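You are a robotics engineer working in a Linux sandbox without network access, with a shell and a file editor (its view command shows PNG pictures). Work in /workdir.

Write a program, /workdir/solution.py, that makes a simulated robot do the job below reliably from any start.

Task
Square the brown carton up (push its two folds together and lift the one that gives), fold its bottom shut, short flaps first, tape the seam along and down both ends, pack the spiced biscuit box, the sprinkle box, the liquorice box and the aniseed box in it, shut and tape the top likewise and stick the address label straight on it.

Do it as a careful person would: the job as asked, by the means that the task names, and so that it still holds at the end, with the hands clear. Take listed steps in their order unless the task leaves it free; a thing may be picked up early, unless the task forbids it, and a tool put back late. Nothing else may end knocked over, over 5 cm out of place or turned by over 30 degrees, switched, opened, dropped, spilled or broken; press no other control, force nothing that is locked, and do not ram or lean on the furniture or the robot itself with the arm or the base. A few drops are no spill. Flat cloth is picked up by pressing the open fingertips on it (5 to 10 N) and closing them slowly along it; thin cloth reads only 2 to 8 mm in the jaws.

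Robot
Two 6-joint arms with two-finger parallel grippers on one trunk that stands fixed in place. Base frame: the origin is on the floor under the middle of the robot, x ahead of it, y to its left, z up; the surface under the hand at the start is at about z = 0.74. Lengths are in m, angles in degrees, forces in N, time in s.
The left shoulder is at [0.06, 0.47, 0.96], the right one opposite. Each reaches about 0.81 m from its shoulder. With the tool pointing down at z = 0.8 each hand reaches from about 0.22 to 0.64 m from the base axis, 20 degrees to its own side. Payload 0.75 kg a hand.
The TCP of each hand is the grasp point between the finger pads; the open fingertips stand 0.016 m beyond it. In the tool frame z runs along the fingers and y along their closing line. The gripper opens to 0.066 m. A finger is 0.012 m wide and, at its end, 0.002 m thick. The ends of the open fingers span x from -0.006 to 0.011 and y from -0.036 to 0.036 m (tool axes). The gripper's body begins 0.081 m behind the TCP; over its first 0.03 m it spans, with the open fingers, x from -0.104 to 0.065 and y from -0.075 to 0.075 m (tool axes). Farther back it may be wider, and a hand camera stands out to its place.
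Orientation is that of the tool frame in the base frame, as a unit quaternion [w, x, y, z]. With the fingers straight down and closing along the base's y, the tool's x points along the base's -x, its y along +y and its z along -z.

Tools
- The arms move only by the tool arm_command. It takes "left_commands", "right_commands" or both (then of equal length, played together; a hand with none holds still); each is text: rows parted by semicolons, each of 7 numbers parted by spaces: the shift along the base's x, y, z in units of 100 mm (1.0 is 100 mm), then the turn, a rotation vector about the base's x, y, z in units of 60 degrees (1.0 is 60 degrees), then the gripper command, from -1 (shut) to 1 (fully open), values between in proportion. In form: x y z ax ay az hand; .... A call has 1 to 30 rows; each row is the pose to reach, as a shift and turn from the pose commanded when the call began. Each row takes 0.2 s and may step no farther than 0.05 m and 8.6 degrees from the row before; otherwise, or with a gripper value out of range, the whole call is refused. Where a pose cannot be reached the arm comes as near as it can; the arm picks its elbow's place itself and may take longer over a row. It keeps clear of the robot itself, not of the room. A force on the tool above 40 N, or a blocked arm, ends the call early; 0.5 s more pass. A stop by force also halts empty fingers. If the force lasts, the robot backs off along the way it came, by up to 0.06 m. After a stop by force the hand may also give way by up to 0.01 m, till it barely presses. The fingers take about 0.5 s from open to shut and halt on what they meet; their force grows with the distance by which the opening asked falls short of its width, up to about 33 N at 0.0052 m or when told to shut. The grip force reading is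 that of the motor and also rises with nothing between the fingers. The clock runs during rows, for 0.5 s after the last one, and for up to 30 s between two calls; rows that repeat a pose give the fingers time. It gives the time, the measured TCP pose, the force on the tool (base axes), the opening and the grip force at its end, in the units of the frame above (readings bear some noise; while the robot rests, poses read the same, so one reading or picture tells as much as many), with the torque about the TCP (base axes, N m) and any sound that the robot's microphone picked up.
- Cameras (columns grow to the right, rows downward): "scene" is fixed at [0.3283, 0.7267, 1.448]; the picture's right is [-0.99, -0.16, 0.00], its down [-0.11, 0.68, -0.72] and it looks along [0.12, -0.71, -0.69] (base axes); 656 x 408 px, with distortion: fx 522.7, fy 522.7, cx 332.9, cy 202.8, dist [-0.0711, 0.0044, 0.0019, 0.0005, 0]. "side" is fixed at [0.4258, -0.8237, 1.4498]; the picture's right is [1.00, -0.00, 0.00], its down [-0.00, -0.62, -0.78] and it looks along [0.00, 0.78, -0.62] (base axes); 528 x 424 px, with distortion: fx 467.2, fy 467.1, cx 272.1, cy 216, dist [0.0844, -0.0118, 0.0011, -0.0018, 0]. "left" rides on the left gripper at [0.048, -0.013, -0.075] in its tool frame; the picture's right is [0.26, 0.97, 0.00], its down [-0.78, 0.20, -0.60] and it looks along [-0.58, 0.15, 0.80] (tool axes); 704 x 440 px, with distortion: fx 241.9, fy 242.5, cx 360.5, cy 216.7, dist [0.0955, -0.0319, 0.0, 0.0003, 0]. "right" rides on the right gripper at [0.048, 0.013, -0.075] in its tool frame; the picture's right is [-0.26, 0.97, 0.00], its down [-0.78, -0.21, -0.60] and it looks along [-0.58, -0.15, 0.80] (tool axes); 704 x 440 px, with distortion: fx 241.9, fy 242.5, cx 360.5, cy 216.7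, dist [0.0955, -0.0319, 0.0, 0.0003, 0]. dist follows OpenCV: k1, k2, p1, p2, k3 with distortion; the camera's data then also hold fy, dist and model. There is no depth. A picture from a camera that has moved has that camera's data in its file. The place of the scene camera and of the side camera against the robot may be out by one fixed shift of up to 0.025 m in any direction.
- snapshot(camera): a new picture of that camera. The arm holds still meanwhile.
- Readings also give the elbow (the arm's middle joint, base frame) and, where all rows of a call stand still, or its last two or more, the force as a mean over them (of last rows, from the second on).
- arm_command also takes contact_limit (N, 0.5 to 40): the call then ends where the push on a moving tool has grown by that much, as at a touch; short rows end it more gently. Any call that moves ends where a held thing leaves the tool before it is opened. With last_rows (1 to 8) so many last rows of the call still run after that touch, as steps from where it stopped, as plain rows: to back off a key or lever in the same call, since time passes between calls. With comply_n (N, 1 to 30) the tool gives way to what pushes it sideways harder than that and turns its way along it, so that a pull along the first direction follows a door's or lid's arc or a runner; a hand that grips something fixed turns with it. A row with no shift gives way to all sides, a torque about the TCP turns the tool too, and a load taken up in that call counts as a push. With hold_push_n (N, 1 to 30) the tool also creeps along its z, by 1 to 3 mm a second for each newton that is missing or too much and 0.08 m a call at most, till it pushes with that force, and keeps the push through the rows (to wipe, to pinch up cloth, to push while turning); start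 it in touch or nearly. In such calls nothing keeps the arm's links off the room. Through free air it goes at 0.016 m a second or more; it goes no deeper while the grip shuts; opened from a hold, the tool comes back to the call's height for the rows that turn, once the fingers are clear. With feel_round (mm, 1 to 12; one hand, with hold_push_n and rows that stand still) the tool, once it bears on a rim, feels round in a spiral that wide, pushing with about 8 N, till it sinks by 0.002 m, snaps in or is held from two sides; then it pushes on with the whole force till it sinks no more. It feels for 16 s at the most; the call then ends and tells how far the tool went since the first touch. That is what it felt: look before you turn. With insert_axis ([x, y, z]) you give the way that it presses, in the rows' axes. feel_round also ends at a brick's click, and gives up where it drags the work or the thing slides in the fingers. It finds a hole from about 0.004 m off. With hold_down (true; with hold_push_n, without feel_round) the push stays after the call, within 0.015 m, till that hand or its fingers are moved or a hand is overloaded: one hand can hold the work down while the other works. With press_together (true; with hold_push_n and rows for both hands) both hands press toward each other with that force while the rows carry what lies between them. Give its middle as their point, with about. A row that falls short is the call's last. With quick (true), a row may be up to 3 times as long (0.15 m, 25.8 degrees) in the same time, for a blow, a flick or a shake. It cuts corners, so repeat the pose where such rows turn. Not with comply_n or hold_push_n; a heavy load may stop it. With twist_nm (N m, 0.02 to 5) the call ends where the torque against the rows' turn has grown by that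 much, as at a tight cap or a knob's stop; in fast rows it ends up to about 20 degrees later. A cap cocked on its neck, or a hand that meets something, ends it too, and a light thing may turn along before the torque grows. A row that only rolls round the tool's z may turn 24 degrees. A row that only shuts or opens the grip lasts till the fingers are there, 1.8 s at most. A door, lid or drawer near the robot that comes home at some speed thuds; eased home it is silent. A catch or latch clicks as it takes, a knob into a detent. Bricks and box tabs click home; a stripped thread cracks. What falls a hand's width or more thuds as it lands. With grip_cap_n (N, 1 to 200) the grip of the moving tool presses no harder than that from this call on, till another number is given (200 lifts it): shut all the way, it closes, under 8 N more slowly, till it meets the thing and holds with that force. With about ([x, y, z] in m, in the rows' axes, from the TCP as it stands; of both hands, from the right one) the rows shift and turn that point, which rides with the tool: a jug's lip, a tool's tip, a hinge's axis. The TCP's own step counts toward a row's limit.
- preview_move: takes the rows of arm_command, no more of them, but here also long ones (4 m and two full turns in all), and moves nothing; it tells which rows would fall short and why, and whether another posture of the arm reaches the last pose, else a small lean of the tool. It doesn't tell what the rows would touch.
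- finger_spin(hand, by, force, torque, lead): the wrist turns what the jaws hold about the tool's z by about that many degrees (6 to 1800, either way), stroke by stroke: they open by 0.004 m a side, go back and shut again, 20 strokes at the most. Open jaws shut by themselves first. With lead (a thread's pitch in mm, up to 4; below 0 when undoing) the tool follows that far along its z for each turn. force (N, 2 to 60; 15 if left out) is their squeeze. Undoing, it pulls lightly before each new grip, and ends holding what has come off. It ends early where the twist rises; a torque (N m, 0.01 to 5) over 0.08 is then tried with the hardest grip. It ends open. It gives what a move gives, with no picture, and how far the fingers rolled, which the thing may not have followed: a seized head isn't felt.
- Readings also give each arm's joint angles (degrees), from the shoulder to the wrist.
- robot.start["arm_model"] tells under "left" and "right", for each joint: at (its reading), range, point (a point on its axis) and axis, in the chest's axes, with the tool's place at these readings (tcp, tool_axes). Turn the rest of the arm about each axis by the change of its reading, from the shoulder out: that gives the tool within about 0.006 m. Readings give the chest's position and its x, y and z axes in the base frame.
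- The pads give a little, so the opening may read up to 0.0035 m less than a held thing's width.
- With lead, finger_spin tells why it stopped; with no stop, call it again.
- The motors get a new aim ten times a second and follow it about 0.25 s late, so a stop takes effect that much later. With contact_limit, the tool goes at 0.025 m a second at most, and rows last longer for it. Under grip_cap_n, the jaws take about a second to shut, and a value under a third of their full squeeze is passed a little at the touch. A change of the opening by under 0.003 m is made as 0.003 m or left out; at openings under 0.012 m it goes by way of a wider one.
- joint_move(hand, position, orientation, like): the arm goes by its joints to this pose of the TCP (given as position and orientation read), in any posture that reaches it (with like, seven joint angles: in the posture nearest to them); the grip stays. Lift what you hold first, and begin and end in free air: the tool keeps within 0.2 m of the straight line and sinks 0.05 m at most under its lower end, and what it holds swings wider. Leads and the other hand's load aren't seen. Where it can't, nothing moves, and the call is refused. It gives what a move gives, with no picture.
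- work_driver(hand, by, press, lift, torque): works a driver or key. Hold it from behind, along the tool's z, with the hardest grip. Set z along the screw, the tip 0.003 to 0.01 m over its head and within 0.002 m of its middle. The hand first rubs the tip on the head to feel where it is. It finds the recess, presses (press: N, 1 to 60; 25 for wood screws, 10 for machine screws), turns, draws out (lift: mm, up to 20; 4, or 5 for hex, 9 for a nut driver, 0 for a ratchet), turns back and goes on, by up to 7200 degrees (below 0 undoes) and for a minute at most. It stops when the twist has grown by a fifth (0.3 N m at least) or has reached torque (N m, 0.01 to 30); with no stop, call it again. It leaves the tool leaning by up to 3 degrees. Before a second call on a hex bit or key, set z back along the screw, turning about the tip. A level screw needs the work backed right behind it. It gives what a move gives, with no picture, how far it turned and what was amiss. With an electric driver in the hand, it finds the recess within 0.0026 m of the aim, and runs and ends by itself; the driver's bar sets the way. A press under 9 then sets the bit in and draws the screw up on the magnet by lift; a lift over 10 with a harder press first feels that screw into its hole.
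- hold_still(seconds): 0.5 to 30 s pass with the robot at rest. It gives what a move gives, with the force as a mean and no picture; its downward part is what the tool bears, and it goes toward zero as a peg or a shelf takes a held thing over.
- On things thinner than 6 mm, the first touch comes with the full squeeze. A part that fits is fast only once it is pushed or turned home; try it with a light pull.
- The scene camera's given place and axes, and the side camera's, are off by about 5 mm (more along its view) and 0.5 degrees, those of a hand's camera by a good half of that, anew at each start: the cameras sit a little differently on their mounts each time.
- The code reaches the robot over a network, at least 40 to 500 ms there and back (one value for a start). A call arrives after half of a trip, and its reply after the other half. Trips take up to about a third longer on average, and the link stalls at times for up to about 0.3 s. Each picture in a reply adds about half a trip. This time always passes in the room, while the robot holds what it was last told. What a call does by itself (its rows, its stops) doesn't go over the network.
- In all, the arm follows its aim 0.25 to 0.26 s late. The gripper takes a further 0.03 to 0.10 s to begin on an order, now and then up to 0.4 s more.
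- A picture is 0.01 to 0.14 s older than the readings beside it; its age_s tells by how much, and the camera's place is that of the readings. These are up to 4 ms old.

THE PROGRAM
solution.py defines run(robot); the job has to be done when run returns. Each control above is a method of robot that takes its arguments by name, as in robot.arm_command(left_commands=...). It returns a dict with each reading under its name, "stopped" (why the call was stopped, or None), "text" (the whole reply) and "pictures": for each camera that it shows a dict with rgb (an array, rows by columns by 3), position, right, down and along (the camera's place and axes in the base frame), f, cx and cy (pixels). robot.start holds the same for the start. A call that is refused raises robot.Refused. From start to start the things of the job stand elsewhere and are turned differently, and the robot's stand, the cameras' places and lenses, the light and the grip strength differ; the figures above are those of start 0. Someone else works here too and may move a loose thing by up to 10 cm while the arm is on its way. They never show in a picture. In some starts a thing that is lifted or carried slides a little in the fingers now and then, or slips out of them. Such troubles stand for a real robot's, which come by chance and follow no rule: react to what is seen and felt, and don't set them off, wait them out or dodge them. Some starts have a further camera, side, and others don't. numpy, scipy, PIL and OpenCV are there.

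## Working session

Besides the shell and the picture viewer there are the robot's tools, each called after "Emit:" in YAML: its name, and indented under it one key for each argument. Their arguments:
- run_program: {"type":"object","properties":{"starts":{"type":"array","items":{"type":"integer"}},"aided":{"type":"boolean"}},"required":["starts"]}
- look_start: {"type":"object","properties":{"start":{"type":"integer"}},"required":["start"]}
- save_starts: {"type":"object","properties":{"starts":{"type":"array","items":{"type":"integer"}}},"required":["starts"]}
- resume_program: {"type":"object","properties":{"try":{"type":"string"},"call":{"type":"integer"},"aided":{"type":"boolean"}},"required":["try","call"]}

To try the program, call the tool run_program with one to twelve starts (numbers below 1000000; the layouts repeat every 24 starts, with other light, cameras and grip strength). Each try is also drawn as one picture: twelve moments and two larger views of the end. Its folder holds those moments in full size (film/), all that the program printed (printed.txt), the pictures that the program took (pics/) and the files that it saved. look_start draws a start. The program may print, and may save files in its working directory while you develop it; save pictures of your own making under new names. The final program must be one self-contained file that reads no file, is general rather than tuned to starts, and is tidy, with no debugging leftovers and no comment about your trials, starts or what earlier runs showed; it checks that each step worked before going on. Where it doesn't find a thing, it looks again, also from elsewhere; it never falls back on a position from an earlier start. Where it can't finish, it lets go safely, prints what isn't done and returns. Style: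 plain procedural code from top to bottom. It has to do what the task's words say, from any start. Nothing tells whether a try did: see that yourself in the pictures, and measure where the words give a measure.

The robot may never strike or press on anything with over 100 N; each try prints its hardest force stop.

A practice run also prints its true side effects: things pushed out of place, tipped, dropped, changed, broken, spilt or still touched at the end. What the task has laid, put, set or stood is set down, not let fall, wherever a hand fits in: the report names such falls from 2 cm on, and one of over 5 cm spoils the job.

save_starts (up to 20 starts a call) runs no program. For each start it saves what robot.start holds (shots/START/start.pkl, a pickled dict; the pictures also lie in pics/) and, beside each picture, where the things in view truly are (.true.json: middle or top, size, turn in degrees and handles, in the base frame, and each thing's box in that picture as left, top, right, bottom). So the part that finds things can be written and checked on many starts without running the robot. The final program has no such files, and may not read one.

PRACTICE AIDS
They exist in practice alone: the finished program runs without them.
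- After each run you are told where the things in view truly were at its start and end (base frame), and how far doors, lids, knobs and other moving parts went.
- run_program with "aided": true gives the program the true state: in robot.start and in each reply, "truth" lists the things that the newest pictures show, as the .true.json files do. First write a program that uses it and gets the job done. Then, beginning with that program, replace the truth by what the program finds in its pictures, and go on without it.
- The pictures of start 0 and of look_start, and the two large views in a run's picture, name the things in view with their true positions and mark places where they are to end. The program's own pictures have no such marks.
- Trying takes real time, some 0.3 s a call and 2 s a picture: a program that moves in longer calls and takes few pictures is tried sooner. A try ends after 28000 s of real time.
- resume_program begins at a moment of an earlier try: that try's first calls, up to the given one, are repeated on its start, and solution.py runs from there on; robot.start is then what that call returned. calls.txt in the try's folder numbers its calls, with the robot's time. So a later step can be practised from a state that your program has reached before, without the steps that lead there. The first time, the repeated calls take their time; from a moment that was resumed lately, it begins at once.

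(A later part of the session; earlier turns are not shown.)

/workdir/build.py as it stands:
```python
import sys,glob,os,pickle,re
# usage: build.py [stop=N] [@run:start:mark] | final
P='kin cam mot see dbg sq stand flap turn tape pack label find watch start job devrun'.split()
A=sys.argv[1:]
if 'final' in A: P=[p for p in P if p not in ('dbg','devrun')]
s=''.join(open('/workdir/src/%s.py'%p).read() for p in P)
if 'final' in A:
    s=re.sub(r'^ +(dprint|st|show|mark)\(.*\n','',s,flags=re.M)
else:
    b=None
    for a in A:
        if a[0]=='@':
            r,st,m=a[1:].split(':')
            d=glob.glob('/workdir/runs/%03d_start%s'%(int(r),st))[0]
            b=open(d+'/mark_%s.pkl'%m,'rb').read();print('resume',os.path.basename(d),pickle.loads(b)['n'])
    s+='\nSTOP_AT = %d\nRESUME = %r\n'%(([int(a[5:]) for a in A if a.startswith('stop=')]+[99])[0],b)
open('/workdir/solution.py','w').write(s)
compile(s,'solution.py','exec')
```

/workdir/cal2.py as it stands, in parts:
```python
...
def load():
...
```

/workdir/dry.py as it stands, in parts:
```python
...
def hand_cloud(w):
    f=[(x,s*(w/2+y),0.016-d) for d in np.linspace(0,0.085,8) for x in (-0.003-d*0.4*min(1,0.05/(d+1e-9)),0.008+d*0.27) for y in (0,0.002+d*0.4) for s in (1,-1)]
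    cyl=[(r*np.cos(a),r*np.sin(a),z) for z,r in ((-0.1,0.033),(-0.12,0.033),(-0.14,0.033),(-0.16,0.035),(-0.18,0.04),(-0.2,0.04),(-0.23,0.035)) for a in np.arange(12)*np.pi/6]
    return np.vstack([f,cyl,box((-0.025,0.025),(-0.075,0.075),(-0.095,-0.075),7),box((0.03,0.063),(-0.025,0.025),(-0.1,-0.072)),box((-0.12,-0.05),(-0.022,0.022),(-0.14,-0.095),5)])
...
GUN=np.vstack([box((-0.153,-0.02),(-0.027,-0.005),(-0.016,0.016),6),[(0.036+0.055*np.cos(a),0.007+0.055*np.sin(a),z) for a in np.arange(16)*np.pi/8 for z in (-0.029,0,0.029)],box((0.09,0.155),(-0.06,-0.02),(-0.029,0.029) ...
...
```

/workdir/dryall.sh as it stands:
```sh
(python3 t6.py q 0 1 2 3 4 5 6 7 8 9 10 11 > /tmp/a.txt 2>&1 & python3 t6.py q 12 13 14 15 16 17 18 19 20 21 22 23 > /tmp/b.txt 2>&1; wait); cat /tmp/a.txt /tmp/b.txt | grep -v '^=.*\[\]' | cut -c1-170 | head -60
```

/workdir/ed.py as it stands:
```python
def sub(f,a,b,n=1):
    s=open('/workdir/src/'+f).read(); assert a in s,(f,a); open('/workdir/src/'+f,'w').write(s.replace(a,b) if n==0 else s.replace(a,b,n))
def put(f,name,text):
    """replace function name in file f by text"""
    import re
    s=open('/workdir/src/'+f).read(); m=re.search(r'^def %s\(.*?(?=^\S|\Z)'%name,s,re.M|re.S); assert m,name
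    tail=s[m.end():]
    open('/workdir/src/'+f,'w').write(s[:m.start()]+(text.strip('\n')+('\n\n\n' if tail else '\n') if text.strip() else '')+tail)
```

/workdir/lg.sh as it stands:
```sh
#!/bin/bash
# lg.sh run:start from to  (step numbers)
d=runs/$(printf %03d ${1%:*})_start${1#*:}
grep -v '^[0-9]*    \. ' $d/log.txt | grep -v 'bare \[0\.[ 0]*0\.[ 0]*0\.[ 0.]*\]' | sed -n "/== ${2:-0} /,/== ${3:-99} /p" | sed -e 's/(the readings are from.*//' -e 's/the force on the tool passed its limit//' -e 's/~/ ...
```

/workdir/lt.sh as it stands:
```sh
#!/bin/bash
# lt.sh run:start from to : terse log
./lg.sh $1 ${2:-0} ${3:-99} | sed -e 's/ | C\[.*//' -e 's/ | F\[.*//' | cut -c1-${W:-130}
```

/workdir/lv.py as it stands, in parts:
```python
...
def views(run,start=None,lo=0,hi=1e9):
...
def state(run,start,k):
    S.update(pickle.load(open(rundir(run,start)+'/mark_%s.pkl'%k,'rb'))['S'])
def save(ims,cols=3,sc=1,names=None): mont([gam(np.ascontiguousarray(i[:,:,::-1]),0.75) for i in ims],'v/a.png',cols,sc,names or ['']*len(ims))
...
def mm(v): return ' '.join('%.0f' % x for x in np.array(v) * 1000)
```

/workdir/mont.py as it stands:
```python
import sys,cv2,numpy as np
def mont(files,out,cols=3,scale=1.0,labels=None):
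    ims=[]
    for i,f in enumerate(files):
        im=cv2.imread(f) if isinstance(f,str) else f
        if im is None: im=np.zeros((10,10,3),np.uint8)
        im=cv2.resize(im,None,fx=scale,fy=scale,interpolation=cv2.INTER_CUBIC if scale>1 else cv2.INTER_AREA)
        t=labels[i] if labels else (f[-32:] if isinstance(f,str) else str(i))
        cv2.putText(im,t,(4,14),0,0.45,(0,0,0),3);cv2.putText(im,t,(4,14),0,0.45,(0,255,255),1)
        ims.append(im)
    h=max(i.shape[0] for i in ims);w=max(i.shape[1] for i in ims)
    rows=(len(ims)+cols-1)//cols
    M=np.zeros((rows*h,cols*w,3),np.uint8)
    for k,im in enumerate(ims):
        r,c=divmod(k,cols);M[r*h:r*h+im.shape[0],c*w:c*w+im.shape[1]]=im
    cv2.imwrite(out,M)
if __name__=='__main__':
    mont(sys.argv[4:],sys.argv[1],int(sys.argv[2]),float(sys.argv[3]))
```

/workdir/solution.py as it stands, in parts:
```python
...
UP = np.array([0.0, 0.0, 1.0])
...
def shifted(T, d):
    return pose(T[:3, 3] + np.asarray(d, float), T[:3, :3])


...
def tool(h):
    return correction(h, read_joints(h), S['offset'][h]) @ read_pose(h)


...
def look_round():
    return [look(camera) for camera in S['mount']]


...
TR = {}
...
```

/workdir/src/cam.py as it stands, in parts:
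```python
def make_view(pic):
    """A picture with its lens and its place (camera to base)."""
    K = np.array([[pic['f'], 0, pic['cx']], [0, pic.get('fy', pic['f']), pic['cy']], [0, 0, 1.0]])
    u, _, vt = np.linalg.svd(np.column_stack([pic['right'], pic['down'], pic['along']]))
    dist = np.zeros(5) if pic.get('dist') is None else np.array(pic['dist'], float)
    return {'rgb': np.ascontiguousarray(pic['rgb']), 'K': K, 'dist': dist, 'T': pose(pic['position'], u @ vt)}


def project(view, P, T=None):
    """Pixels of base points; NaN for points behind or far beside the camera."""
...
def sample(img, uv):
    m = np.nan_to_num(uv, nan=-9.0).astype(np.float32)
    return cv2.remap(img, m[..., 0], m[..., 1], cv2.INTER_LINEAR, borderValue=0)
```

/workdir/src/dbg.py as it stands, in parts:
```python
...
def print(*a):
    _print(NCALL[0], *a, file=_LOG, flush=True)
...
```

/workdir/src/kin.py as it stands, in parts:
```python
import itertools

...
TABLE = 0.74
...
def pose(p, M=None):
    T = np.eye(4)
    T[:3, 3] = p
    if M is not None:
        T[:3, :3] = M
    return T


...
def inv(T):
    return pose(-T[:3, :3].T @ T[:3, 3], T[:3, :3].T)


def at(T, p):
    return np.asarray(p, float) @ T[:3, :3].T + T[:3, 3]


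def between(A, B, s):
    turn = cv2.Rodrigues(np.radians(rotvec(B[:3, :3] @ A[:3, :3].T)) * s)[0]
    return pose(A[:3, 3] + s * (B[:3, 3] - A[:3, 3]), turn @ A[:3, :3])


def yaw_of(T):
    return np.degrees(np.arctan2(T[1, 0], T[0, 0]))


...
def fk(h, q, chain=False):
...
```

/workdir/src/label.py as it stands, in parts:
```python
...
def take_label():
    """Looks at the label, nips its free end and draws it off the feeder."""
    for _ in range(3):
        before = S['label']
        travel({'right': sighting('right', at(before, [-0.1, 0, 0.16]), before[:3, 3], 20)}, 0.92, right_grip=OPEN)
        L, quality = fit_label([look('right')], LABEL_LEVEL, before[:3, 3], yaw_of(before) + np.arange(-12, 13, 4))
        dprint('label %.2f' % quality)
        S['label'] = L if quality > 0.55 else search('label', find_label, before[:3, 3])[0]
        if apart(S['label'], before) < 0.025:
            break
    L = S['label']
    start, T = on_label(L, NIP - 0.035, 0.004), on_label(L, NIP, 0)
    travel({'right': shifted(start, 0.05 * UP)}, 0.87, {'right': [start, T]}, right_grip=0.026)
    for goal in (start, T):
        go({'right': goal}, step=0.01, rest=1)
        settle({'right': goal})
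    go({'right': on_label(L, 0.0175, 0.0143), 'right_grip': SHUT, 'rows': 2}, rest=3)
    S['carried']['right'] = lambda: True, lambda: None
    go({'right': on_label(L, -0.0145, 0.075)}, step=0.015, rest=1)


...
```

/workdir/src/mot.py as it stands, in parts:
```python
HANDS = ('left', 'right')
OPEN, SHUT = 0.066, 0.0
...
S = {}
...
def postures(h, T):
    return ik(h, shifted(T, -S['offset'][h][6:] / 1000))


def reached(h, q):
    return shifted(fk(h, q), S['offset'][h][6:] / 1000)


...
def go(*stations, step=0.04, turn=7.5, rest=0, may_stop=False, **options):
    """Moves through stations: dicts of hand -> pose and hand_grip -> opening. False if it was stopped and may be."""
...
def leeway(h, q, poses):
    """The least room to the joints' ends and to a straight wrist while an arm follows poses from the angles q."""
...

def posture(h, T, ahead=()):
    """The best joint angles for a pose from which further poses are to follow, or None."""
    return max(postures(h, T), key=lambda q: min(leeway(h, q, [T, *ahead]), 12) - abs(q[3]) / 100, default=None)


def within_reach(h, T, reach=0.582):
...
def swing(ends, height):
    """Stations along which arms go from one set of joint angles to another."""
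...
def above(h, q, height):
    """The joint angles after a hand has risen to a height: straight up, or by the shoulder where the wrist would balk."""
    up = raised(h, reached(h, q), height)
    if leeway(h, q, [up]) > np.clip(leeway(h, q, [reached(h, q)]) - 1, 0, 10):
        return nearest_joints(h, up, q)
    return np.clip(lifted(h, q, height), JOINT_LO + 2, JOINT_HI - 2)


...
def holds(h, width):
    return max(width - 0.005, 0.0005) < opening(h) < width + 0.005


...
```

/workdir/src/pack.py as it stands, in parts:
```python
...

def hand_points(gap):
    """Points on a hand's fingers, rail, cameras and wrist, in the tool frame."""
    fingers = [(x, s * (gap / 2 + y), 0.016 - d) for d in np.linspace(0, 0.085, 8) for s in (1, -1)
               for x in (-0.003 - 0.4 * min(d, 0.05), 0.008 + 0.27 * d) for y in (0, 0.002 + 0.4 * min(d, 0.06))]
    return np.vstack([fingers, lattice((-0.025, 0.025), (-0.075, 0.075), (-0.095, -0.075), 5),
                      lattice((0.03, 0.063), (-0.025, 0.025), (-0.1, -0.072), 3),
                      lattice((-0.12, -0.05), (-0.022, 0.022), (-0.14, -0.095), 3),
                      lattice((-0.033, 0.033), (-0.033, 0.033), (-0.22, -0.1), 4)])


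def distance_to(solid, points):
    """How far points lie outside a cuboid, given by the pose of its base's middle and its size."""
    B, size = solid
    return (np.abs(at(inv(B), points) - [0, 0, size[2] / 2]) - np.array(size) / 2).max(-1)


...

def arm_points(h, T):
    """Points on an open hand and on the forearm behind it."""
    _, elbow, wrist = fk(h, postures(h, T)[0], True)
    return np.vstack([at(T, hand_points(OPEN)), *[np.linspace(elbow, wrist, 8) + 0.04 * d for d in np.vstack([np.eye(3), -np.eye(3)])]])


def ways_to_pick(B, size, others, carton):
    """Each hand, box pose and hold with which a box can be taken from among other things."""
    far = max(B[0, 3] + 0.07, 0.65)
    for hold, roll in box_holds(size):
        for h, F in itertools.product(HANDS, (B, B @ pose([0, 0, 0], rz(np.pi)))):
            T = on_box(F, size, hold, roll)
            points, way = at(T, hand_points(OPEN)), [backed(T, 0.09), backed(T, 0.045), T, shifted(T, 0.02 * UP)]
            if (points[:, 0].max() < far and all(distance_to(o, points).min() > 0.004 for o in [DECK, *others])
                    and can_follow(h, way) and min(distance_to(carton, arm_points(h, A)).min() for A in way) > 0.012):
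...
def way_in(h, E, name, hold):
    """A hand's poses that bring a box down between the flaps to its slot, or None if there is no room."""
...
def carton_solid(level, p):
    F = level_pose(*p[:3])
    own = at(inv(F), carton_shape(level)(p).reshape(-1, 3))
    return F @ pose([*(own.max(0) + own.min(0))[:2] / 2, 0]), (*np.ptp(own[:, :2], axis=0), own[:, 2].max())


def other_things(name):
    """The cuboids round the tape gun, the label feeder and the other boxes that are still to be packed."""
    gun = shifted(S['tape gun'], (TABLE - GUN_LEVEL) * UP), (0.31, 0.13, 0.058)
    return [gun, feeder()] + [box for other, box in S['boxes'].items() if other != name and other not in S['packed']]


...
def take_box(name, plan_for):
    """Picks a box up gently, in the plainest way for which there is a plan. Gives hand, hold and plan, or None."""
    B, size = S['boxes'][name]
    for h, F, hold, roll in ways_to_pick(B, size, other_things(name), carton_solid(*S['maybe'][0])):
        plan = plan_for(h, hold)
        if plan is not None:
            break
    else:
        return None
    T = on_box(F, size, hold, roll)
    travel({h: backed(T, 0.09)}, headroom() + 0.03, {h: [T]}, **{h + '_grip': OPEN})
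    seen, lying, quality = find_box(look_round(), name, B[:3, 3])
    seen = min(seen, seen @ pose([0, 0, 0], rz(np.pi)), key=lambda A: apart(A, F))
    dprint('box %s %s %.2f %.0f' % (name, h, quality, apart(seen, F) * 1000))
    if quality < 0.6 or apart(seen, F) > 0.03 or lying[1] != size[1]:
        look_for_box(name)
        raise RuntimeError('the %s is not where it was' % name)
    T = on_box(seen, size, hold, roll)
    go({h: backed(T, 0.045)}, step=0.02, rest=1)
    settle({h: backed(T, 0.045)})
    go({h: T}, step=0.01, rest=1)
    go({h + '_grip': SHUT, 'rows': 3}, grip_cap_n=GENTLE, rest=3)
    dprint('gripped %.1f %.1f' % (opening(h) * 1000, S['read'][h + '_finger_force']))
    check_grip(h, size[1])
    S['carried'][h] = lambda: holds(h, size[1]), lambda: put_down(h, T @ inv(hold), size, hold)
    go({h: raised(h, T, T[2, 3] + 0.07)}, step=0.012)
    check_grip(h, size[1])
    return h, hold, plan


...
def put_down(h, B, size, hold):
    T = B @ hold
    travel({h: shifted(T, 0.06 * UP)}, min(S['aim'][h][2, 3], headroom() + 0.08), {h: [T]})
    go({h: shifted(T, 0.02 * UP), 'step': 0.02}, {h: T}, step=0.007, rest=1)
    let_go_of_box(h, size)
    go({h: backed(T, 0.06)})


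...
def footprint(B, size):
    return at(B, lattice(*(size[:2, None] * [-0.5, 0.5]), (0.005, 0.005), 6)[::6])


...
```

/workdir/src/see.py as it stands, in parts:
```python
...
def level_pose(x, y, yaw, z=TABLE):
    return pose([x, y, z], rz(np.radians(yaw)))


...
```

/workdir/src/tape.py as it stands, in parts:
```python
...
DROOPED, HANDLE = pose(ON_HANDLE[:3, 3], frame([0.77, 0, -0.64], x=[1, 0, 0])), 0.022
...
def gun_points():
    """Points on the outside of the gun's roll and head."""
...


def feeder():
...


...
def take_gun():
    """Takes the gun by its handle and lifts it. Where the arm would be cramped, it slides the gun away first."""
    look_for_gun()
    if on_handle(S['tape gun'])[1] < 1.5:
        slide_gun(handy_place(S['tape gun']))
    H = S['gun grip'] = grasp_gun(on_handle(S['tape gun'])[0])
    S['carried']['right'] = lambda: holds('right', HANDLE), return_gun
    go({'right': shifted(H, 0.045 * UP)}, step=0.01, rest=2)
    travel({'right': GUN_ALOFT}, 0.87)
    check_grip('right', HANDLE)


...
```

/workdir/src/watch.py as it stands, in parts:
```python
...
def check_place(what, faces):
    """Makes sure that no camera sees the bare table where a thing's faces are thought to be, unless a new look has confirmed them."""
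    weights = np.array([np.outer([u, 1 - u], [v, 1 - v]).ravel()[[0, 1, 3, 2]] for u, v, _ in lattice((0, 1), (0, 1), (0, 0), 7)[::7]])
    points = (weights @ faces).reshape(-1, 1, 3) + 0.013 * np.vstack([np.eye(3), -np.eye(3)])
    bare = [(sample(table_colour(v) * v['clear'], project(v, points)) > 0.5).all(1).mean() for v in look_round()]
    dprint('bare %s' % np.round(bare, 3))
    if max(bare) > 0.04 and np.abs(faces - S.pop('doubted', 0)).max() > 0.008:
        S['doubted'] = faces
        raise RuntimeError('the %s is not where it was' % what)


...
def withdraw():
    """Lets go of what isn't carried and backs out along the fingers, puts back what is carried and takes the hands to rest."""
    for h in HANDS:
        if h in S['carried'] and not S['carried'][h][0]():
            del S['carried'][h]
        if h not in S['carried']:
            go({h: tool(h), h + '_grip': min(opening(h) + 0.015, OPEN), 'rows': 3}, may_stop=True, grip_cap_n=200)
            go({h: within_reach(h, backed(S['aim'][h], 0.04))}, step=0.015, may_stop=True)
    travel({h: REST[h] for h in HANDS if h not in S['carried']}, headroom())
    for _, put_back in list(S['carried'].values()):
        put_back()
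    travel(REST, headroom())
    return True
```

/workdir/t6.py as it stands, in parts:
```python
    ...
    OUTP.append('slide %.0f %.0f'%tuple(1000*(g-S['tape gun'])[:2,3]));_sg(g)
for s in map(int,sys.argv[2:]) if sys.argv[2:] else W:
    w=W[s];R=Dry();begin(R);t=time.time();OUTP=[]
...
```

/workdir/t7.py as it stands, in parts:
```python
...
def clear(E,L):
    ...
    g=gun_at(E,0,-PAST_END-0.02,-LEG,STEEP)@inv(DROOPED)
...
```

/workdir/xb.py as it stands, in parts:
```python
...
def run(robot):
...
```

View /workdir/v/a.png

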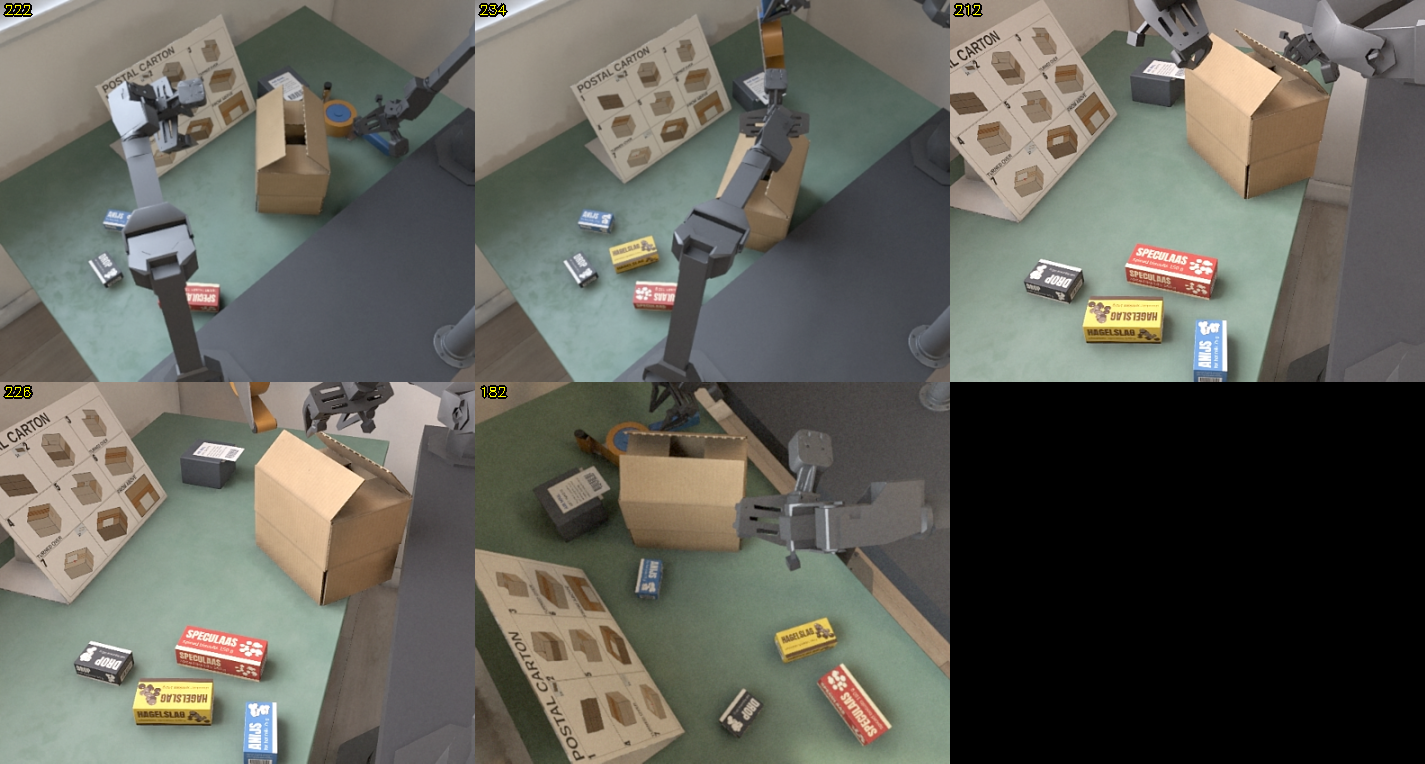

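```bash
cd /workdir && cat > e.py <<'E'
from ed import *
sub('watch.py',"""    if max(bare) > 0.04 and np.abs(faces - S.pop('doubted', 0)).max() > 0.008:""","""    doubted = S.pop('doubted', 0)
    if max(bare) > 0.04 and np.abs(faces - doubted).max() > 0.008:""")
s=open('t6.py').read()
s=s.replace("for s in map(int,sys.argv[2:])","""_tr=travel
import inspect
def travel(goals,*a,**k):
    n=len(R.log);q0={h:R.q[h].copy() for h in HANDS};w0=dict(R.w)
    _tr(goals,*a,**k)
    sol={'carton':carton_solid(*S['maybe'][0]),'feeder':feeder(),**{n[:5]:b for n,b in S['boxes'].items() if n not in S['packed'] and not S['carried']}}
    if not (S['carried'].get('right') and S['carried']['right'][1] is return_gun): sol['gun']=other_things('')[0]
    for h in goals:
        def P(q,w):
            T,e,wr=fk(h,q,True);ring=np.vstack([np.eye(3),-np.eye(3)])*0.035
            held=[at(T@inv(DROOPED),GUN)] if h=='right' and 'gun' not in sol else []
            return np.vstack([at(T,hand_cloud(w)),(np.linspace(e,wr,10)[:,None]+ring).reshape(-1,3),*held])
        Ps=[P(q0[h],w0[h])]+[P(e[h][5],e[h][7]) for e in R.log[n:]]
        for name,o in sol.items():
            d=np.array([distance_to(o,p).min() for p in Ps]);i=d.argmin()
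            if d[i]<min(0.015,d[0]-0.004,d[-1]-0.004): print('  SWEEP',what[-14:],inspect.stack()[1].function,h,name,'%.0f (%.0f %.0f) at %d/%d'%(1000*d[i],1000*d[0],1000*d[-1],i,len(d)),R.log[n+i-1][h][5].round())
for s in map(int,sys.argv[2:])""")
open('t6.py','w').write(s)
E
python3 e.py; sed -i 's/head -60/head -${N:-90}/' dryall.sh; time bash dryall.sh | grep -v "hand-hand"
```

```text
= 0 ['slide 60 0', 'slide -59 12']
= 1 ['slide -3 9']
= 2 ['slide 20 0', 'aside', 'slide -21 12']
  SWEEP ape the bottom take_gun right carton 7 (93 107) at 17/53 [ -5. -11. 141.  53.  23.   1.]
  SWEEP ape the bottom return_gun right carton 10 (125 94) at 34/54 [ -5. -11. 142.  54.  23.   1.]
= 3 ['slide 11 -14']
  SWEEP ape the bottom take_gun right carton -86 (46 107) at 28/60 [ 24. -12. 136.  58.  10. -11.]
  SWEEP ape the bottom take_gun right feeder 11 (34 163) at 41/60 [ 17. -14. 129.  29.  25. -82.]
  SWEEP ape the bottom return_gun right carton -86 (125 47) at 30/61 [ 25. -11. 137.  58.  14. -11.]
  SWEEP ape the bottom return_gun right feeder 11 (154 35) at 16/61 [ 16. -14. 130.  27.  26. -87.]
  SWEEP tape the top take_gun right carton -44 (101 134) at 30/61 [ 24. -11. 135.  56.  12. -17.]
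  SWEEP tape the top take_gun right feeder 8 (32 163) at 42/61 [ 17. -14. 129.  29.  25. -83.]
  SWEEP tape the top return_gun right carton -27 (150 102) at 29/62 [ 25. -10. 136.  57.  14. -17.]
  SWEEP tape the top return_gun right feeder 7 (153 34) at 16/62 [ 17. -13. 129.  27.  25. -87.]
  SWEEP k the label on take_label right carton -1 (77 50) at 14/28 [ 34.  23. 106.  46.  14.  25.]
= 4 ['slide 20 10', 'slide -23 2']
  SWEEP k the label on take_label right carton 14 (83 62) at 8/31 [29. 28. 90.  6. 42.  2.]
= 5 ['slide 40 10', 'slide -42 -1']
= 6 ['slide 40 10', 'slide -43 2']
  SWEEP he carton over watch left carton 7 (18 113) at 2/22 [  26.   52.   34.   31.  103. -104.]
= 7 ['nudge']
  SWEEP ape the bottom take_gun right feeder -2 (36 163) at 12/54 [ -9.  -9. 142.  64.  19.  29.]
  SWEEP ape the bottom return_gun right feeder -7 (154 38) at 42/55 [-10.  -8. 144.  68.  17.  40.]
  SWEEP tape the top take_gun right feeder -1 (36 163) at 10/53 [-11.  -8. 143.  65.  21.  37.]
  SWEEP tape the top return_gun right feeder -7 (153 37) at 43/54 [-13.  -7. 145.  69.  20.  48.]
= 8 ['slide 70 0', 'slide -65 -11']
  SWEEP ape the bottom grasp_gun right carton -39 (62 71) at 29/49 [ 36.  -4. 133.  76.  16.  66.]
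  SWEEP ape the bottom take_gun right carton -86 (33 107) at 28/60 [ 24. -10. 134.  60.  11.  -9.]
  SWEEP ape the bottom return_gun right carton -85 (126 32) at 30/61 [ 25.  -8. 135.  60.  14.  -9.]
  SWEEP ape the bottom return_gun right feeder 12 (154 51) at 53/61 [ 35.  -3. 143. 103. -27.  92.]
  SWEEP tape the top take_gun right carton -39 (96 144) at 28/60 [ 24.  -9. 134.  59.  12.  -9.]
  SWEEP tape the top return_gun right carton -21 (148 97) at 30/61 [ 25.  -8. 135.  60.  14.  -9.]
  SWEEP tape the top return_gun right feeder 12 (153 51) at 53/61 [ 35.  -3. 143. 103. -27.  92.]
  SWEEP k the label on take_label right carton 9 (75 55) at 14/28 [ 31.  26. 100.  42.  18.  24.]
= 9 ['aside']
  SWEEP ape the bottom grasp_gun right carton -39 (62 71) at 29/49 [ 36.  -4. 133.  76.  16.  66.]
  SWEEP ape the bottom take_gun right carton -86 (33 107) at 28/60 [ 24. -10. 134.  60.  11.  -9.]
  SWEEP ape the bottom return_gun right carton -85 (126 32) at 30/61 [ 25.  -8. 135.  60.  14.  -9.]
  SWEEP ape the bottom return_gun right feeder 12 (154 51) at 53/61 [ 35.  -3. 143. 103. -27.  92.]
  SWEEP tape the top take_gun right carton -39 (96 144) at 28/60 [ 24.  -9. 134.  59.  12.  -9.]
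  SWEEP tape the top return_gun right carton -21 (148 97) at 30/61 [ 25.  -8. 135.  60.  14.  -9.]
  SWEEP tape the top return_gun right feeder 12 (153 51) at 53/61 [ 36.  -3. 143. 103. -27.  92.]
  SWEEP k the label on take_label right carton 9 (75 55) at 14/28 [ 31.  26. 100.  42.  18.  24.]
= 11 ['nudge']
= 12 ['slide 30 10', 'slide -30 -1']
= 13 ['slide 3 12']
  SWEEP ape the bottom grasp_gun right carton -35 (67 78) at 29/49 [ 35.  -4. 134.  76.  16.  66.]
  SWEEP ape the bottom take_gun right carton -87 (41 107) at 28/60 [ 23. -10. 135.  59.  10.  -9.]
  SWEEP ape the bottom take_gun right feeder 15 (23 163) at 3/60 [ 35.  -4. 145. 107. -28. 103.]
  SWEEP ape the bottom return_gun right carton -88 (125 41) at 30/61 [ 24.  -9. 135.  59.  14.  -9.]
  SWEEP ape the bottom return_gun right feeder 10 (154 25) at 54/61 [ 35.  -4. 145. 105. -28.  98.]
  SWEEP tape the top take_gun right carton -66 (56 129) at 29/60 [ 23. -10. 134.  57.  15. -15.]
  SWEEP tape the top take_gun right feeder 15 (23 163) at 3/60 [ 35.  -4. 145. 107. -28. 103.]
  SWEEP tape the top return_gun right carton -44 (148 56) at 29/61 [ 23.  -9. 135.  57.  15. -15.]
  SWEEP tape the top return_gun right feeder 10 (153 25) at 54/61 [ 35.  -4. 145. 105. -27.  98.]
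= 14 ['nudge']
  SWEEP ape the bottom grasp_gun right carton -32 (75 94) at 27/49 [ 34.  -5. 132.  69.  22.  57.]
  SWEEP ape the bottom take_gun right carton -79 (56 107) at 29/61 [ 22. -11. 135.  57.  14. -15.]
  SWEEP ape the bottom return_gun right carton -83 (125 58) at 30/62 [ 23. -10. 136.  58.  14. -14.]
  SWEEP tape the top grasp_gun right carton 5 (84 92) at 29/48 [ 34.  -5. 137.  75.   7.  66.]
  SWEEP tape the top take_gun right carton -71 (56 126) at 30/61 [ 22. -11. 135.  55.  15. -20.]
  SWEEP tape the top return_gun right carton -49 (148 58) at 29/62 [ 22. -11. 135.  55.  15. -20.]
= 15 ['nudge', 'aside']
= 17 ['nudge']
  SWEEP ape the bottom grasp_gun right carton -21 (81 68) at 24/48 [ 23.   1. 123.  60.  30.  41.]
  SWEEP ape the bottom take_gun right carton -81 (61 113) at 26/60 [ 16.  -5. 130.  63.  16.  -8.]
  SWEEP ape the bottom return_gun right carton -81 (113 62) at 34/61 [ 17.  -4. 132.  68.  14.   3.]
  SWEEP ape the bottom return_gun right feeder 12 (154 38) at 53/61 [ 21.   2. 136. 102. -20.  82.]
  SWEEP tape the top take_gun right carton -43 (98 122) at 26/60 [ 16.  -5. 130.  63.  16.  -8.]
  SWEEP tape the top return_gun right carton -26 (148 98) at 32/61 [ 17.  -4. 131.  63.  15.  -7.]
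  SWEEP tape the top return_gun right feeder 12 (153 38) at 53/61 [ 21.   2. 136. 102. -20.  82.]
= 19 ['slide 40 10', 'aside', 'slide -41 2']
  SWEEP ape the bottom take_gun right feeder 5 (55 163) at 5/54 [-23.  -7. 146.  73.  20.  62.]
  SWEEP ape the bottom return_gun right feeder 4 (154 55) at 45/55 [-22.  -6. 145.  70.  20.  53.]
  SWEEP tape the top take_gun right feeder 5 (55 163) at 5/54 [-23.  -7. 146.  73.  20.  62.]
  SWEEP tape the top return_gun right feeder 4 (153 55) at 45/55 [-22.  -6. 145.  70.  20.  53.]
  SWEEP ape the bottom take_gun right carton -52 (112 107) at 28/61 [ 14. -11. 136.  58.  15. -10.]
  SWEEP ape the bottom return_gun right carton -63 (125 113) at 32/62 [ 15. -10. 137.  60.  14.  -4.]
  SWEEP tape the top take_gun right carton -54 (112 126) at 27/61 [ 14. -11. 137.  60.  14.  -5.]
real	4m47.223s
user	9m24.212s
sys	0m0.224s
```

```bash
cd /workdir && ls shots | head -40 | tr '\n' ' '; cat src/cam.py | head -40; grep -n "MAP_X" src/see.py | head -4; sed -n '/^def from_above/,/^def /p' src/see.py
```

```text
0 1 10 11 12 13 14 15 16 17 18 19 2 20 21 22 23 24 25 26 27 28 29 3 30 31 32 33 34 35 36 37 38 39 4 5 6 7 8 9 

def make_view(pic):
    """A picture with its lens and its place (camera to base)."""
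    K = np.array([[pic['f'], 0, pic['cx']], [0, pic.get('fy', pic['f']), pic['cy']], [0, 0, 1.0]])
    u, _, vt = np.linalg.svd(np.column_stack([pic['right'], pic['down'], pic['along']]))
    dist = np.zeros(5) if pic.get('dist') is None else np.array(pic['dist'], float)
    return {'rgb': np.ascontiguousarray(pic['rgb']), 'K': K, 'dist': dist, 'T': pose(pic['position'], u @ vt)}


def project(view, P, T=None):
    """Pixels of base points; NaN for points behind or far beside the camera."""
    c = at(inv(view['T'] if T is None else T), P)
    z = np.where(c[..., 2] > 0.01, c[..., 2], np.nan)
    x, y = c[..., 0] / z, c[..., 1] / z
    r2 = x * x + y * y
    r2 = np.where(r2 < 3.0, r2, np.nan)
    k1, k2, p1, p2, k3 = view['dist']
    g = 1 + r2 * (k1 + r2 * (k2 + r2 * k3))
    K = view['K']
    return np.stack([K[0, 0] * (x * g + 2 * p1 * x * y + p2 * (r2 + 2 * x * x)) + K[0, 2],
                     K[1, 1] * (y * g + p1 * (r2 + 2 * y * y) + 2 * p2 * x * y) + K[1, 2]], -1)


def rays(view, uv):
    n = cv2.undistortPoints(np.asarray(uv, float).reshape(-1, 1, 2), view['K'], view['dist']).reshape(-1, 2)
    return np.column_stack([n, np.ones(len(n))]) @ view['T'][:3, :3].T


def on_level(view, uv, z):
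    d, o = rays(view, uv), view['T'][:3, 3]
    return o + d * ((z - o[2]) / d[:, 2])[:, None]


def sample(img, uv):
    m = np.nan_to_num(uv, nan=-9.0).astype(np.float32)
    return cv2.remap(img, m[..., 0], m[..., 1], cv2.INTER_LINEAR, borderValue=0)
147:MAP_X, MAP_Y = np.meshgrid(np.arange(0.1, 0.9, CELL), np.arange(-0.76, 0.72, CELL))
153:    return sample(field * view['clear'], project(view, np.stack([MAP_X, MAP_Y, np.full(MAP_X.shape, z)], -1)))
166:        best = max(best, (fit.flat[k], MAP_X.flat[k], MAP_Y.flat[k], yaw))
def from_above(view, field, z):
    """A field of a picture laid out on a level over the table; 0 where it isn't seen."""
    colours(view)
    return sample(field * view['clear'], project(view, np.stack([MAP_X, MAP_Y, np.full(MAP_X.shape, z)], -1)))


def best_place(score, shape, reach, yaws, allowed=1):
```

```bash
cd /workdir && cat > t15.py <<'E'
from lv import *
W=pickle.load(open('world.pkl','rb'))
X,Y=np.meshgrid(np.arange(0.45,1.0,0.003),np.arange(-0.5,0.6,0.003))
ims=[]
for s in range(24):
    st=pickle.load(open('shots/%d/start.pkl'%s,'rb'))
    v=make_view(st['pictures']['scene'])
    im=sample(v['rgb'],project(v,np.stack([X,Y,np.full(X.shape,TABLE)],-1))).copy()
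    for x in (0.6,0.7,0.8): im[:,int((x-0.45)/0.003)]=(255,0,255) if x==0.7 else (0,255,255)
    im[int(0.5/0.003)]=(0,255,255)
    ims.append(im[::-1])
save(ims,12,0.8,[str(i) for i in range(24)])
E
python3 t15.py
```

```text
(no output)
```

View /workdir/v/a.png

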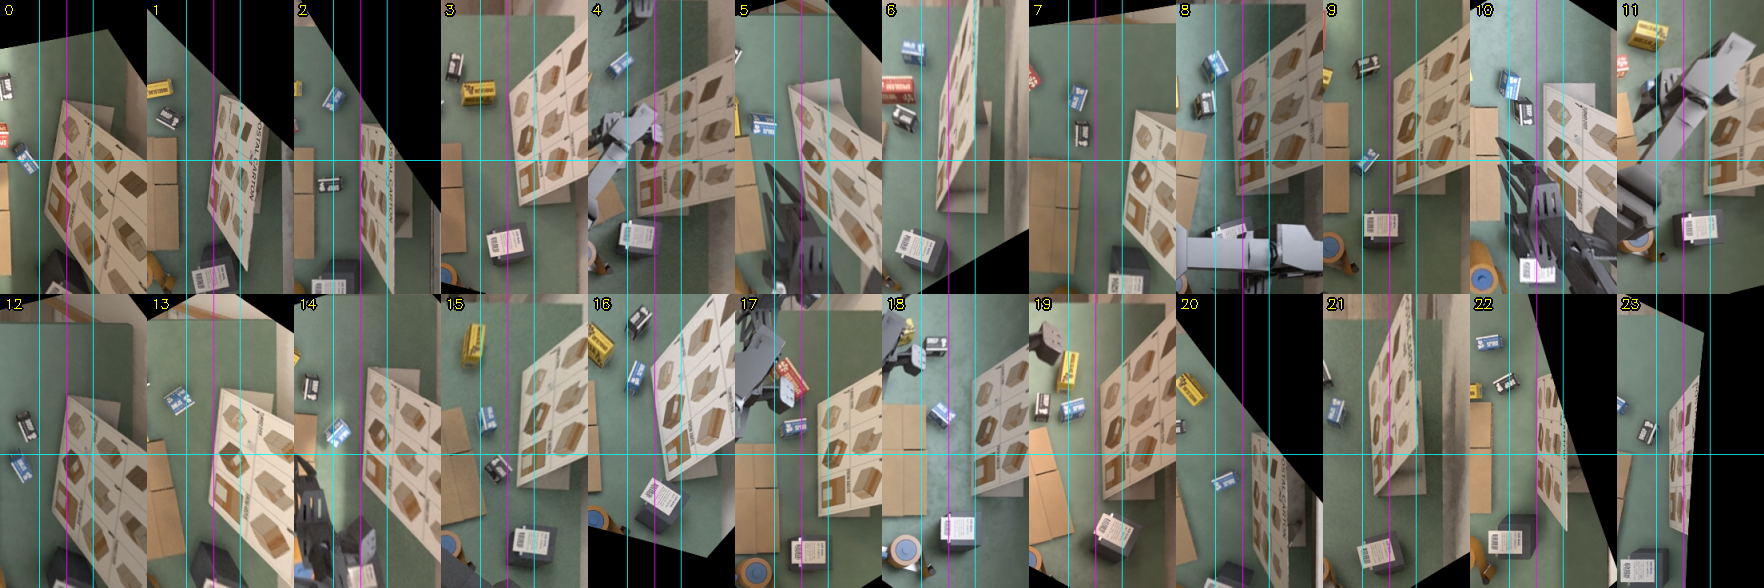

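```bash
cd /workdir && cat > e.py <<'E'
from ed import *
put('mot.py','posture','''
def posture(h, T, ahead=()):
    """The best joint angles for a pose from which further poses are to follow, or None. A wrist that needs no flip is preferred."""
    return max(postures(h, T), key=lambda q: min(leeway(h, q, [T, *ahead]), 12) + 1.5 * np.sign(q[4]), default=None)
''')
put('mot.py','travel','''
def route(joints, height):
    """Stations that lift hands to a height and swing them there to over given joint angles."""
    up, ends, flips = {}, {}, []
    for h, q in joints.items():
        a, b = above(h, S['q'][h], height), above(h, q, height)
        up[h], ends[h] = reached(h, a), (a, b)
        if a[4] * b[4] < 0:
            before, after = a + (b - a) * a[4] / (a[4] - b[4]) + np.outer([14, -14], np.eye(6)[4]) * np.sign(a[4])
            flips += swing({h: (a, before)}, height) + swing({h: (before, after)}, height)
            ends[h] = after, b
    return [up, *flips, *swing(ends, height)]


def crowding(h, stations):
    """By how much an arm and its load come nearer to the larger things on their way than is safe, or than they are at its ends."""
    poses = [S['aim'][h]] + [s[h] for s in stations if h in s]
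    load = S['carried'][h]['points'] if h in S['carried'] else np.zeros((0, 3))
    clouds = [np.vstack([arm_points(h, T), at(T, load)]) for A, B in zip(poses, poses[1:]) for T in (A, between(A, B, 0.5), B)]
    gaps = [[distance_to(solid, points).min() for points in clouds] for solid in obstacles()]
    return sum(max(min(0.025, d[0] - 0.005, d[-1] - 0.005) - min(d), 0) for d in gaps)


def travel(goals, height, ahead=None, **last):
    """Takes hands to their goals by way of a height, or of a greater one where that is needed to keep clear."""
    joints = {h: posture(h, T, (ahead or {}).get(h, ())) for h, T in goals.items()}
    if any(q is None for q in joints.values()):
        raise RuntimeError('a place is out of reach')
    routes = []
    for extra in (0, 0.05, 0.1, 0.16, 0.22):
        stations = route(joints, height + extra) + [dict(goals, step=0.025, **last)]
        crowded = sum(crowding(h, stations) for h in goals)
        routes.append((crowded + 0.02 * extra, extra, stations))
        if not crowded:
            break
    go(*min(routes)[2], rest=1)
''')
put('pack.py','arm_points','''
def arm_points(h, T):
    """Points on an open hand and on the forearm behind it."""
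    forearm = [np.linspace(*fk(h, q, True)[1:], 8) + 0.04 * d for q in postures(h, T)[:1] for d in np.vstack([np.eye(3), -np.eye(3)])]
    return np.vstack([at(T, hand_points(OPEN)), *forearm])


def obstacles():
    """The cuboids round the carton, the label feeder and the board that stands behind them, once they are known."""
    if 'stations' not in S:
        return []
    board = pose([S['label'][0, 3] + 0.28, 0.05, TABLE]), (0.4, 0.6, 0.35)
    return [carton_solid(*S['maybe'][0]), feeder(), board]
''')
sub('pack.py','def hand_points(gap):','@functools.cache\ndef hand_points(gap):')
sub('kin.py','import itertools','import functools\nimport itertools')
sub('pack.py',"""S['carried'][h] = lambda: holds(h, size[1]), lambda: put_down(h, T @ inv(hold), size, hold)""",
 """S['carried'][h] = {'width': size[1], 'points': at(inv(hold), footprint(pose([0, 0, 0]), size)),
                       'put back': lambda: put_down(h, T @ inv(hold), size, hold)}""")
sub('tape.py',"""S['carried']['right'] = lambda: holds('right', HANDLE), return_gun""","""S['carried']['right'] = {'width': HANDLE, 'points': at(inv(DROOPED), gun_points()), 'put back': return_gun}""")
sub('label.py',"""S['carried']['right'] = lambda: True, lambda: None""","""S['carried']['right'] = {'points': np.array([[0, 0, 0.1]])}""")
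sub('watch.py',"""        if h in S['carried'] and not S['carried'][h][0]():""","""        if 'width' in S['carried'].get(h, ()) and not holds(h, S['carried'][h]['width']):""")
sub('watch.py',"""    for _, put_back in list(S['carried'].values()):
        put_back()
""","""    for put_back in [thing['put back'] for thing in S['carried'].values() if 'put back' in thing]:
        put_back()
""")
s=open('t6.py').read()
s=s.replace("S['carried']['right'][1] is return_gun","S['carried']['right'].get('put back') is return_gun")
open('t6.py','w').write(s)
E
python3 e.py; time (python3 t6.py q 3 4 8 18 > /tmp/a.txt & python3 t6.py q 9 15 20 21 >/tmp/b.txt; wait); cat /tmp/a.txt /tmp/b.txt | grep -v "hand-hand"
```

```text
= 3 ['slide 11 -14']
= 4 ['slide 20 10', 'slide -23 2']
= 8 ['slide 70 0', 'slide -65 -11']
= 18 []
  SWEEP tape the top tape_seam right carton 10 (143 28) at 34/40 [ 25.  27.  54.  26.  69. -35.]
= 9 ['aside']
= 15 ['nudge', 'aside']
= 20 []
= 21 ['slide 20 0', 'slide -21 9']
real	1m34.375s
user	3m6.736s
sys	0m0.112s
```

```bash
cd /workdir && cat > t13.py <<'E'
from lv import *
state(118,0,10);S['carried']={}
name='spiced biscuit box';B,size=S['boxes'][name]
print(mm(B[:3,3]),yaw_of(B),size)
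level,p=S['maybe'][0];E=level_pose(*p[:3],level)
for h,F,hold,roll in itertools.islice(ways_to_pick(B,size,other_things(name),carton_solid(*S['maybe'][0])),4):
    print(h,round(np.degrees(np.arccos(-hold[2,2]))),roll,mm(hold[:3,3]),way_in(h,E,name,hold) is not None)
V=views(118,0,387,480)
for v in V:
    if v['camera']=='left':
        b=v['TR'][name];print(v['n'],v['q'].round(),mm(v['tool'][:3,3]),v['tool'][:3,2],b['centre'],b['yaw'],b['tilt'],b['size'])
save([v['rgb'] for v in V if v['camera']=='left' and v['n'] in (388,415,444,472)],2,0.9)
E
python3 t13.py; grep -h "gripped\|left the tool" runs/118*/log.txt | cut -c1-60 | head -60 | awk '{printf "%s; ", $0}' | sed 's/ | C\[[^;]*//g;s/  */ /g'
```

```text
420 400 740 -161.0035408517495 [0.14  0.055 0.04 ]
left 0 0 -3 0 34 True
left 0 0 -3 0 34 True
left 5 0 -2 0 34 True
left 5 0 -2 0 34 True
388 [ 11.  12. 114.  -2.  52.  32.] 424 402 863 [ 0.03   0.015 -0.999] [0.417, 0.4, 0.76] 19.0 0 [0.14, 0.055, 0.04]
403 [   9.   12.   86.   36.   86. -113.] 445 292 1041 [-0.126 -0.572 -0.811] [0.414, 0.401, 0.76] 19.0 0 [0.14, 0.055, 0.04]
408 [  61.   29.   68.  -17.   78. -115.] 357 50 964 [ 0.288  0.066 -0.955] [0.414, 0.401, 0.76] 19.0 0 [0.14, 0.055, 0.04]
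410 [   9.   12.   86.   36.   86. -113.] 446 294 1039 [-0.133 -0.57  -0.81 ] [0.414, 0.401, 0.76] 19.0 0 [0.14, 0.055, 0.04]
415 [ 11.  12. 113.  -2.  52.  32.] 428 401 870 [ 0.053  0.011 -0.999] [0.414, 0.401, 0.76] 19.0 0 [0.14, 0.055, 0.04]
432 [   9.   11.   87.   36.   86. -112.] 442 293 1041 [-0.129 -0.568 -0.813] [0.419, 0.4, 0.76] 20.0 0 [0.14, 0.055, 0.04]
437 [  61.   28.   69.  -17.   78. -115.] 355 49 967 [ 0.29   0.06  -0.955] [0.419, 0.4, 0.76] 20.0 0 [0.14, 0.055, 0.04]
439 [   9.   12.   86.   36.   86. -112.] 444 293 1039 [-0.131 -0.57  -0.811] [0.419, 0.4, 0.76] 20.0 0 [0.14, 0.055, 0.04]
444 [ 11.  11. 114.  -2.  52.  32.] 425 403 870 [ 0.049  0.013 -0.999] [0.419, 0.4, 0.76] 20.0 0 [0.14, 0.055, 0.04]
449 [ 22.  -2. 110. -13.  72. -46.] 389 387 976 [ 0.085  0.199 -0.976] [0.419, 0.4, 0.76] 20.0 0 [0.14, 0.055, 0.04]
460 [   9.   11.   87.   36.   86. -113.] 443 294 1041 [-0.126 -0.571 -0.811] [0.419, 0.4, 0.76] 20.0 0 [0.14, 0.055, 0.04]
465 [  61.   28.   70.  -17.   77. -115.] 355 53 966 [ 0.294  0.062 -0.954] [0.419, 0.4, 0.76] 20.0 0 [0.14, 0.055, 0.04]
467 [   9.   11.   86.   36.   86. -112.] 443 292 1042 [-0.135 -0.57  -0.811] [0.419, 0.4, 0.76] 20.0 0 [0.14, 0.055, 0.04]
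472 [  12.   12.  113.   -1.   55. -145.] 418 396 870 [ 0.004  0.019 -1.   ] [0.419, 0.4, 0.76] 20.0 0 [0.14, 0.055, 0.04]
45 gripped 53.3 9.5; 59 gripped 44.2 9.1; 394 gripped 53.3 8.9; 395 STOP stopped in row 6 (left hand): the held thing left; 395 Trouble: a move was cut short: stopped in row 6 (left ha; 422 gripped 53.6 9.0; 424 STOP stopped in row 4 (left hand): the held thing left; 424 Trouble: a move was cut short: stopped in row 4 (left ha; 479 gripped 0.0 0.0; 44 gripped 53.3 8.7; 59 gripped 44.3 8.6; 44 gripped 53.6 9.5; 355 gripped 53.6 9.4; 381 gripped 54.3 9.3; 421 gripped 49.2 9.7; 464 gripped 46.5 9.0; 43 gripped 54.2 9.8; 58 gripped 49.2 9.3; 46 gripped 54.2 9.7; 72 gripped 52.3 9.8; 88 gripped 46.6 9.8; 429 gripped 53.4 9.6; 457 gripped 54.2 9.0; 584 gripped 52.0 9.0; 609 gripped 49.3 8.9; 636 gripped 44.3 8.9; 187 STOP stopped in row 5 (right hand): the held thing lef; 187 Trouble: a move was cut short: stopped in row 5 (right h; 
```

View /workdir/v/a.png

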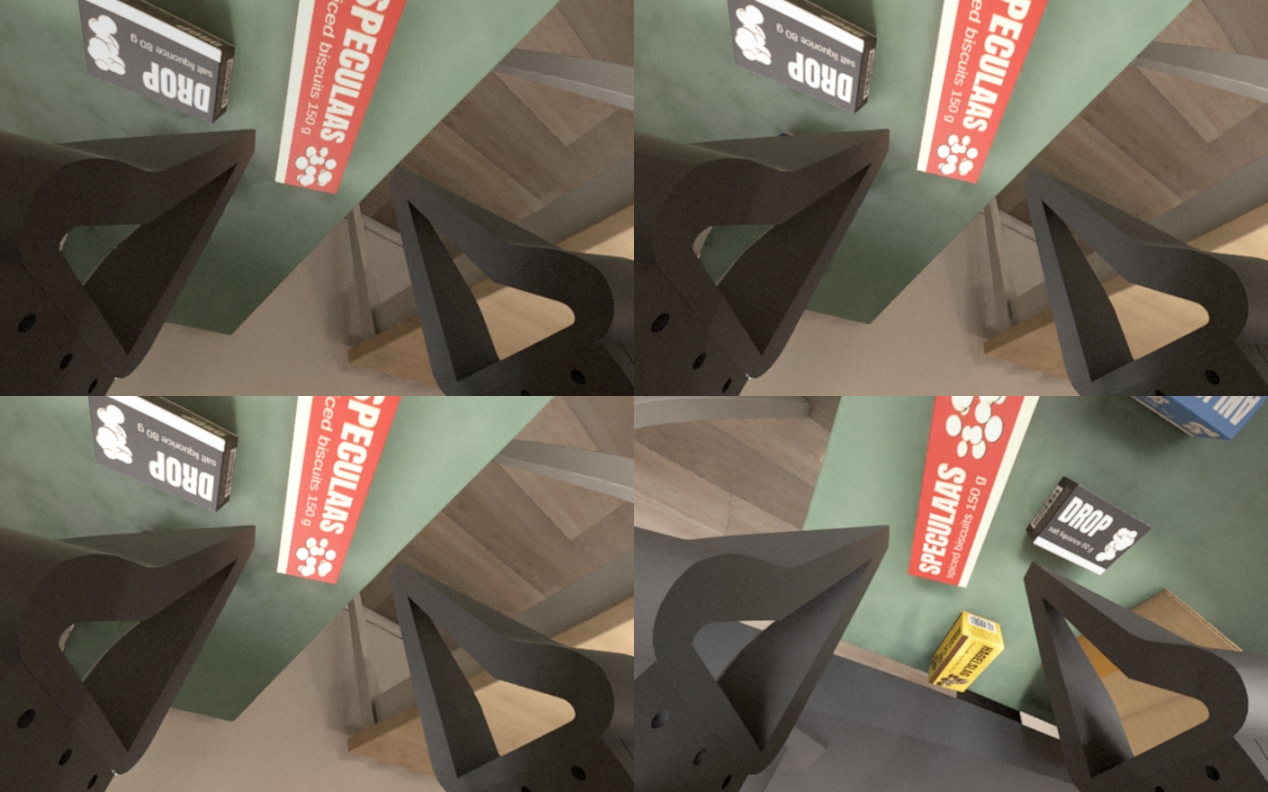

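```bash
cd /workdir && W=110 ./lt.sh 118:0 10 | grep -v "watch\|inside" | sed -n 12,40p; cat > x.py <<'E'
def exp():
    print(S['read']['text'][-600:])
    print(mm(tool('left')[:3,3]), TR['spiced biscuit box'])
    look_round()
    print(TR['spiced biscuit box'])
    go({'left': shifted(S['aim']['left'], 0.03*UP)}, step=0.012, may_stop=True)
    look_round()
    print(S['read']['text'][:700])
    print(TR['spiced biscuit box'])
E
python3 xb.py x.py @118:0:10; sed -i "s/^    print(S\['read'\]\['text'\]\[-600:\])/    aim_here('left'); S['grip']['left'] = 0/" solution.py
```

```text
479 gripped 0.0 0.0
479 Trouble: the left hand does not hold what it should
502 box spiced biscuit box left 0.72 95
507 search spiced biscuit box 0.94
507 Trouble: the spiced biscuit box is not where it was
530 box spiced biscuit box left 0.31 21
535 search spiced biscuit box 0.88
535 Trouble: the spiced biscuit box is not where it was
558 box spiced biscuit box left 0.32 24
563 search spiced biscuit box 0.86
563 Trouble: the spiced biscuit box is not where it was
586 box spiced biscuit box left 0.30 23
591 search spiced biscuit box 0.86
591 Trouble: the spiced biscuit box is not where it was
614 box spiced biscuit box left 0.36 22
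619 search spiced biscuit box 0.87
619 Trouble: the spiced biscuit box is not where it was
642 box spiced biscuit box left 0.34 23
647 search spiced biscuit box 0.88
647 Trouble: the spiced biscuit box is not where it was
670 box spiced biscuit box left 0.32 24
675 search spiced biscuit box 0.86
675 Trouble: the spiced biscuit box is not where it was
698 box spiced biscuit box left 0.34 23
703 search spiced biscuit box 0.87
703 Trouble: the spiced biscuit box is not where it was
703 NOT DONE pack the spiced biscuit box
resume 118_start0 386
```

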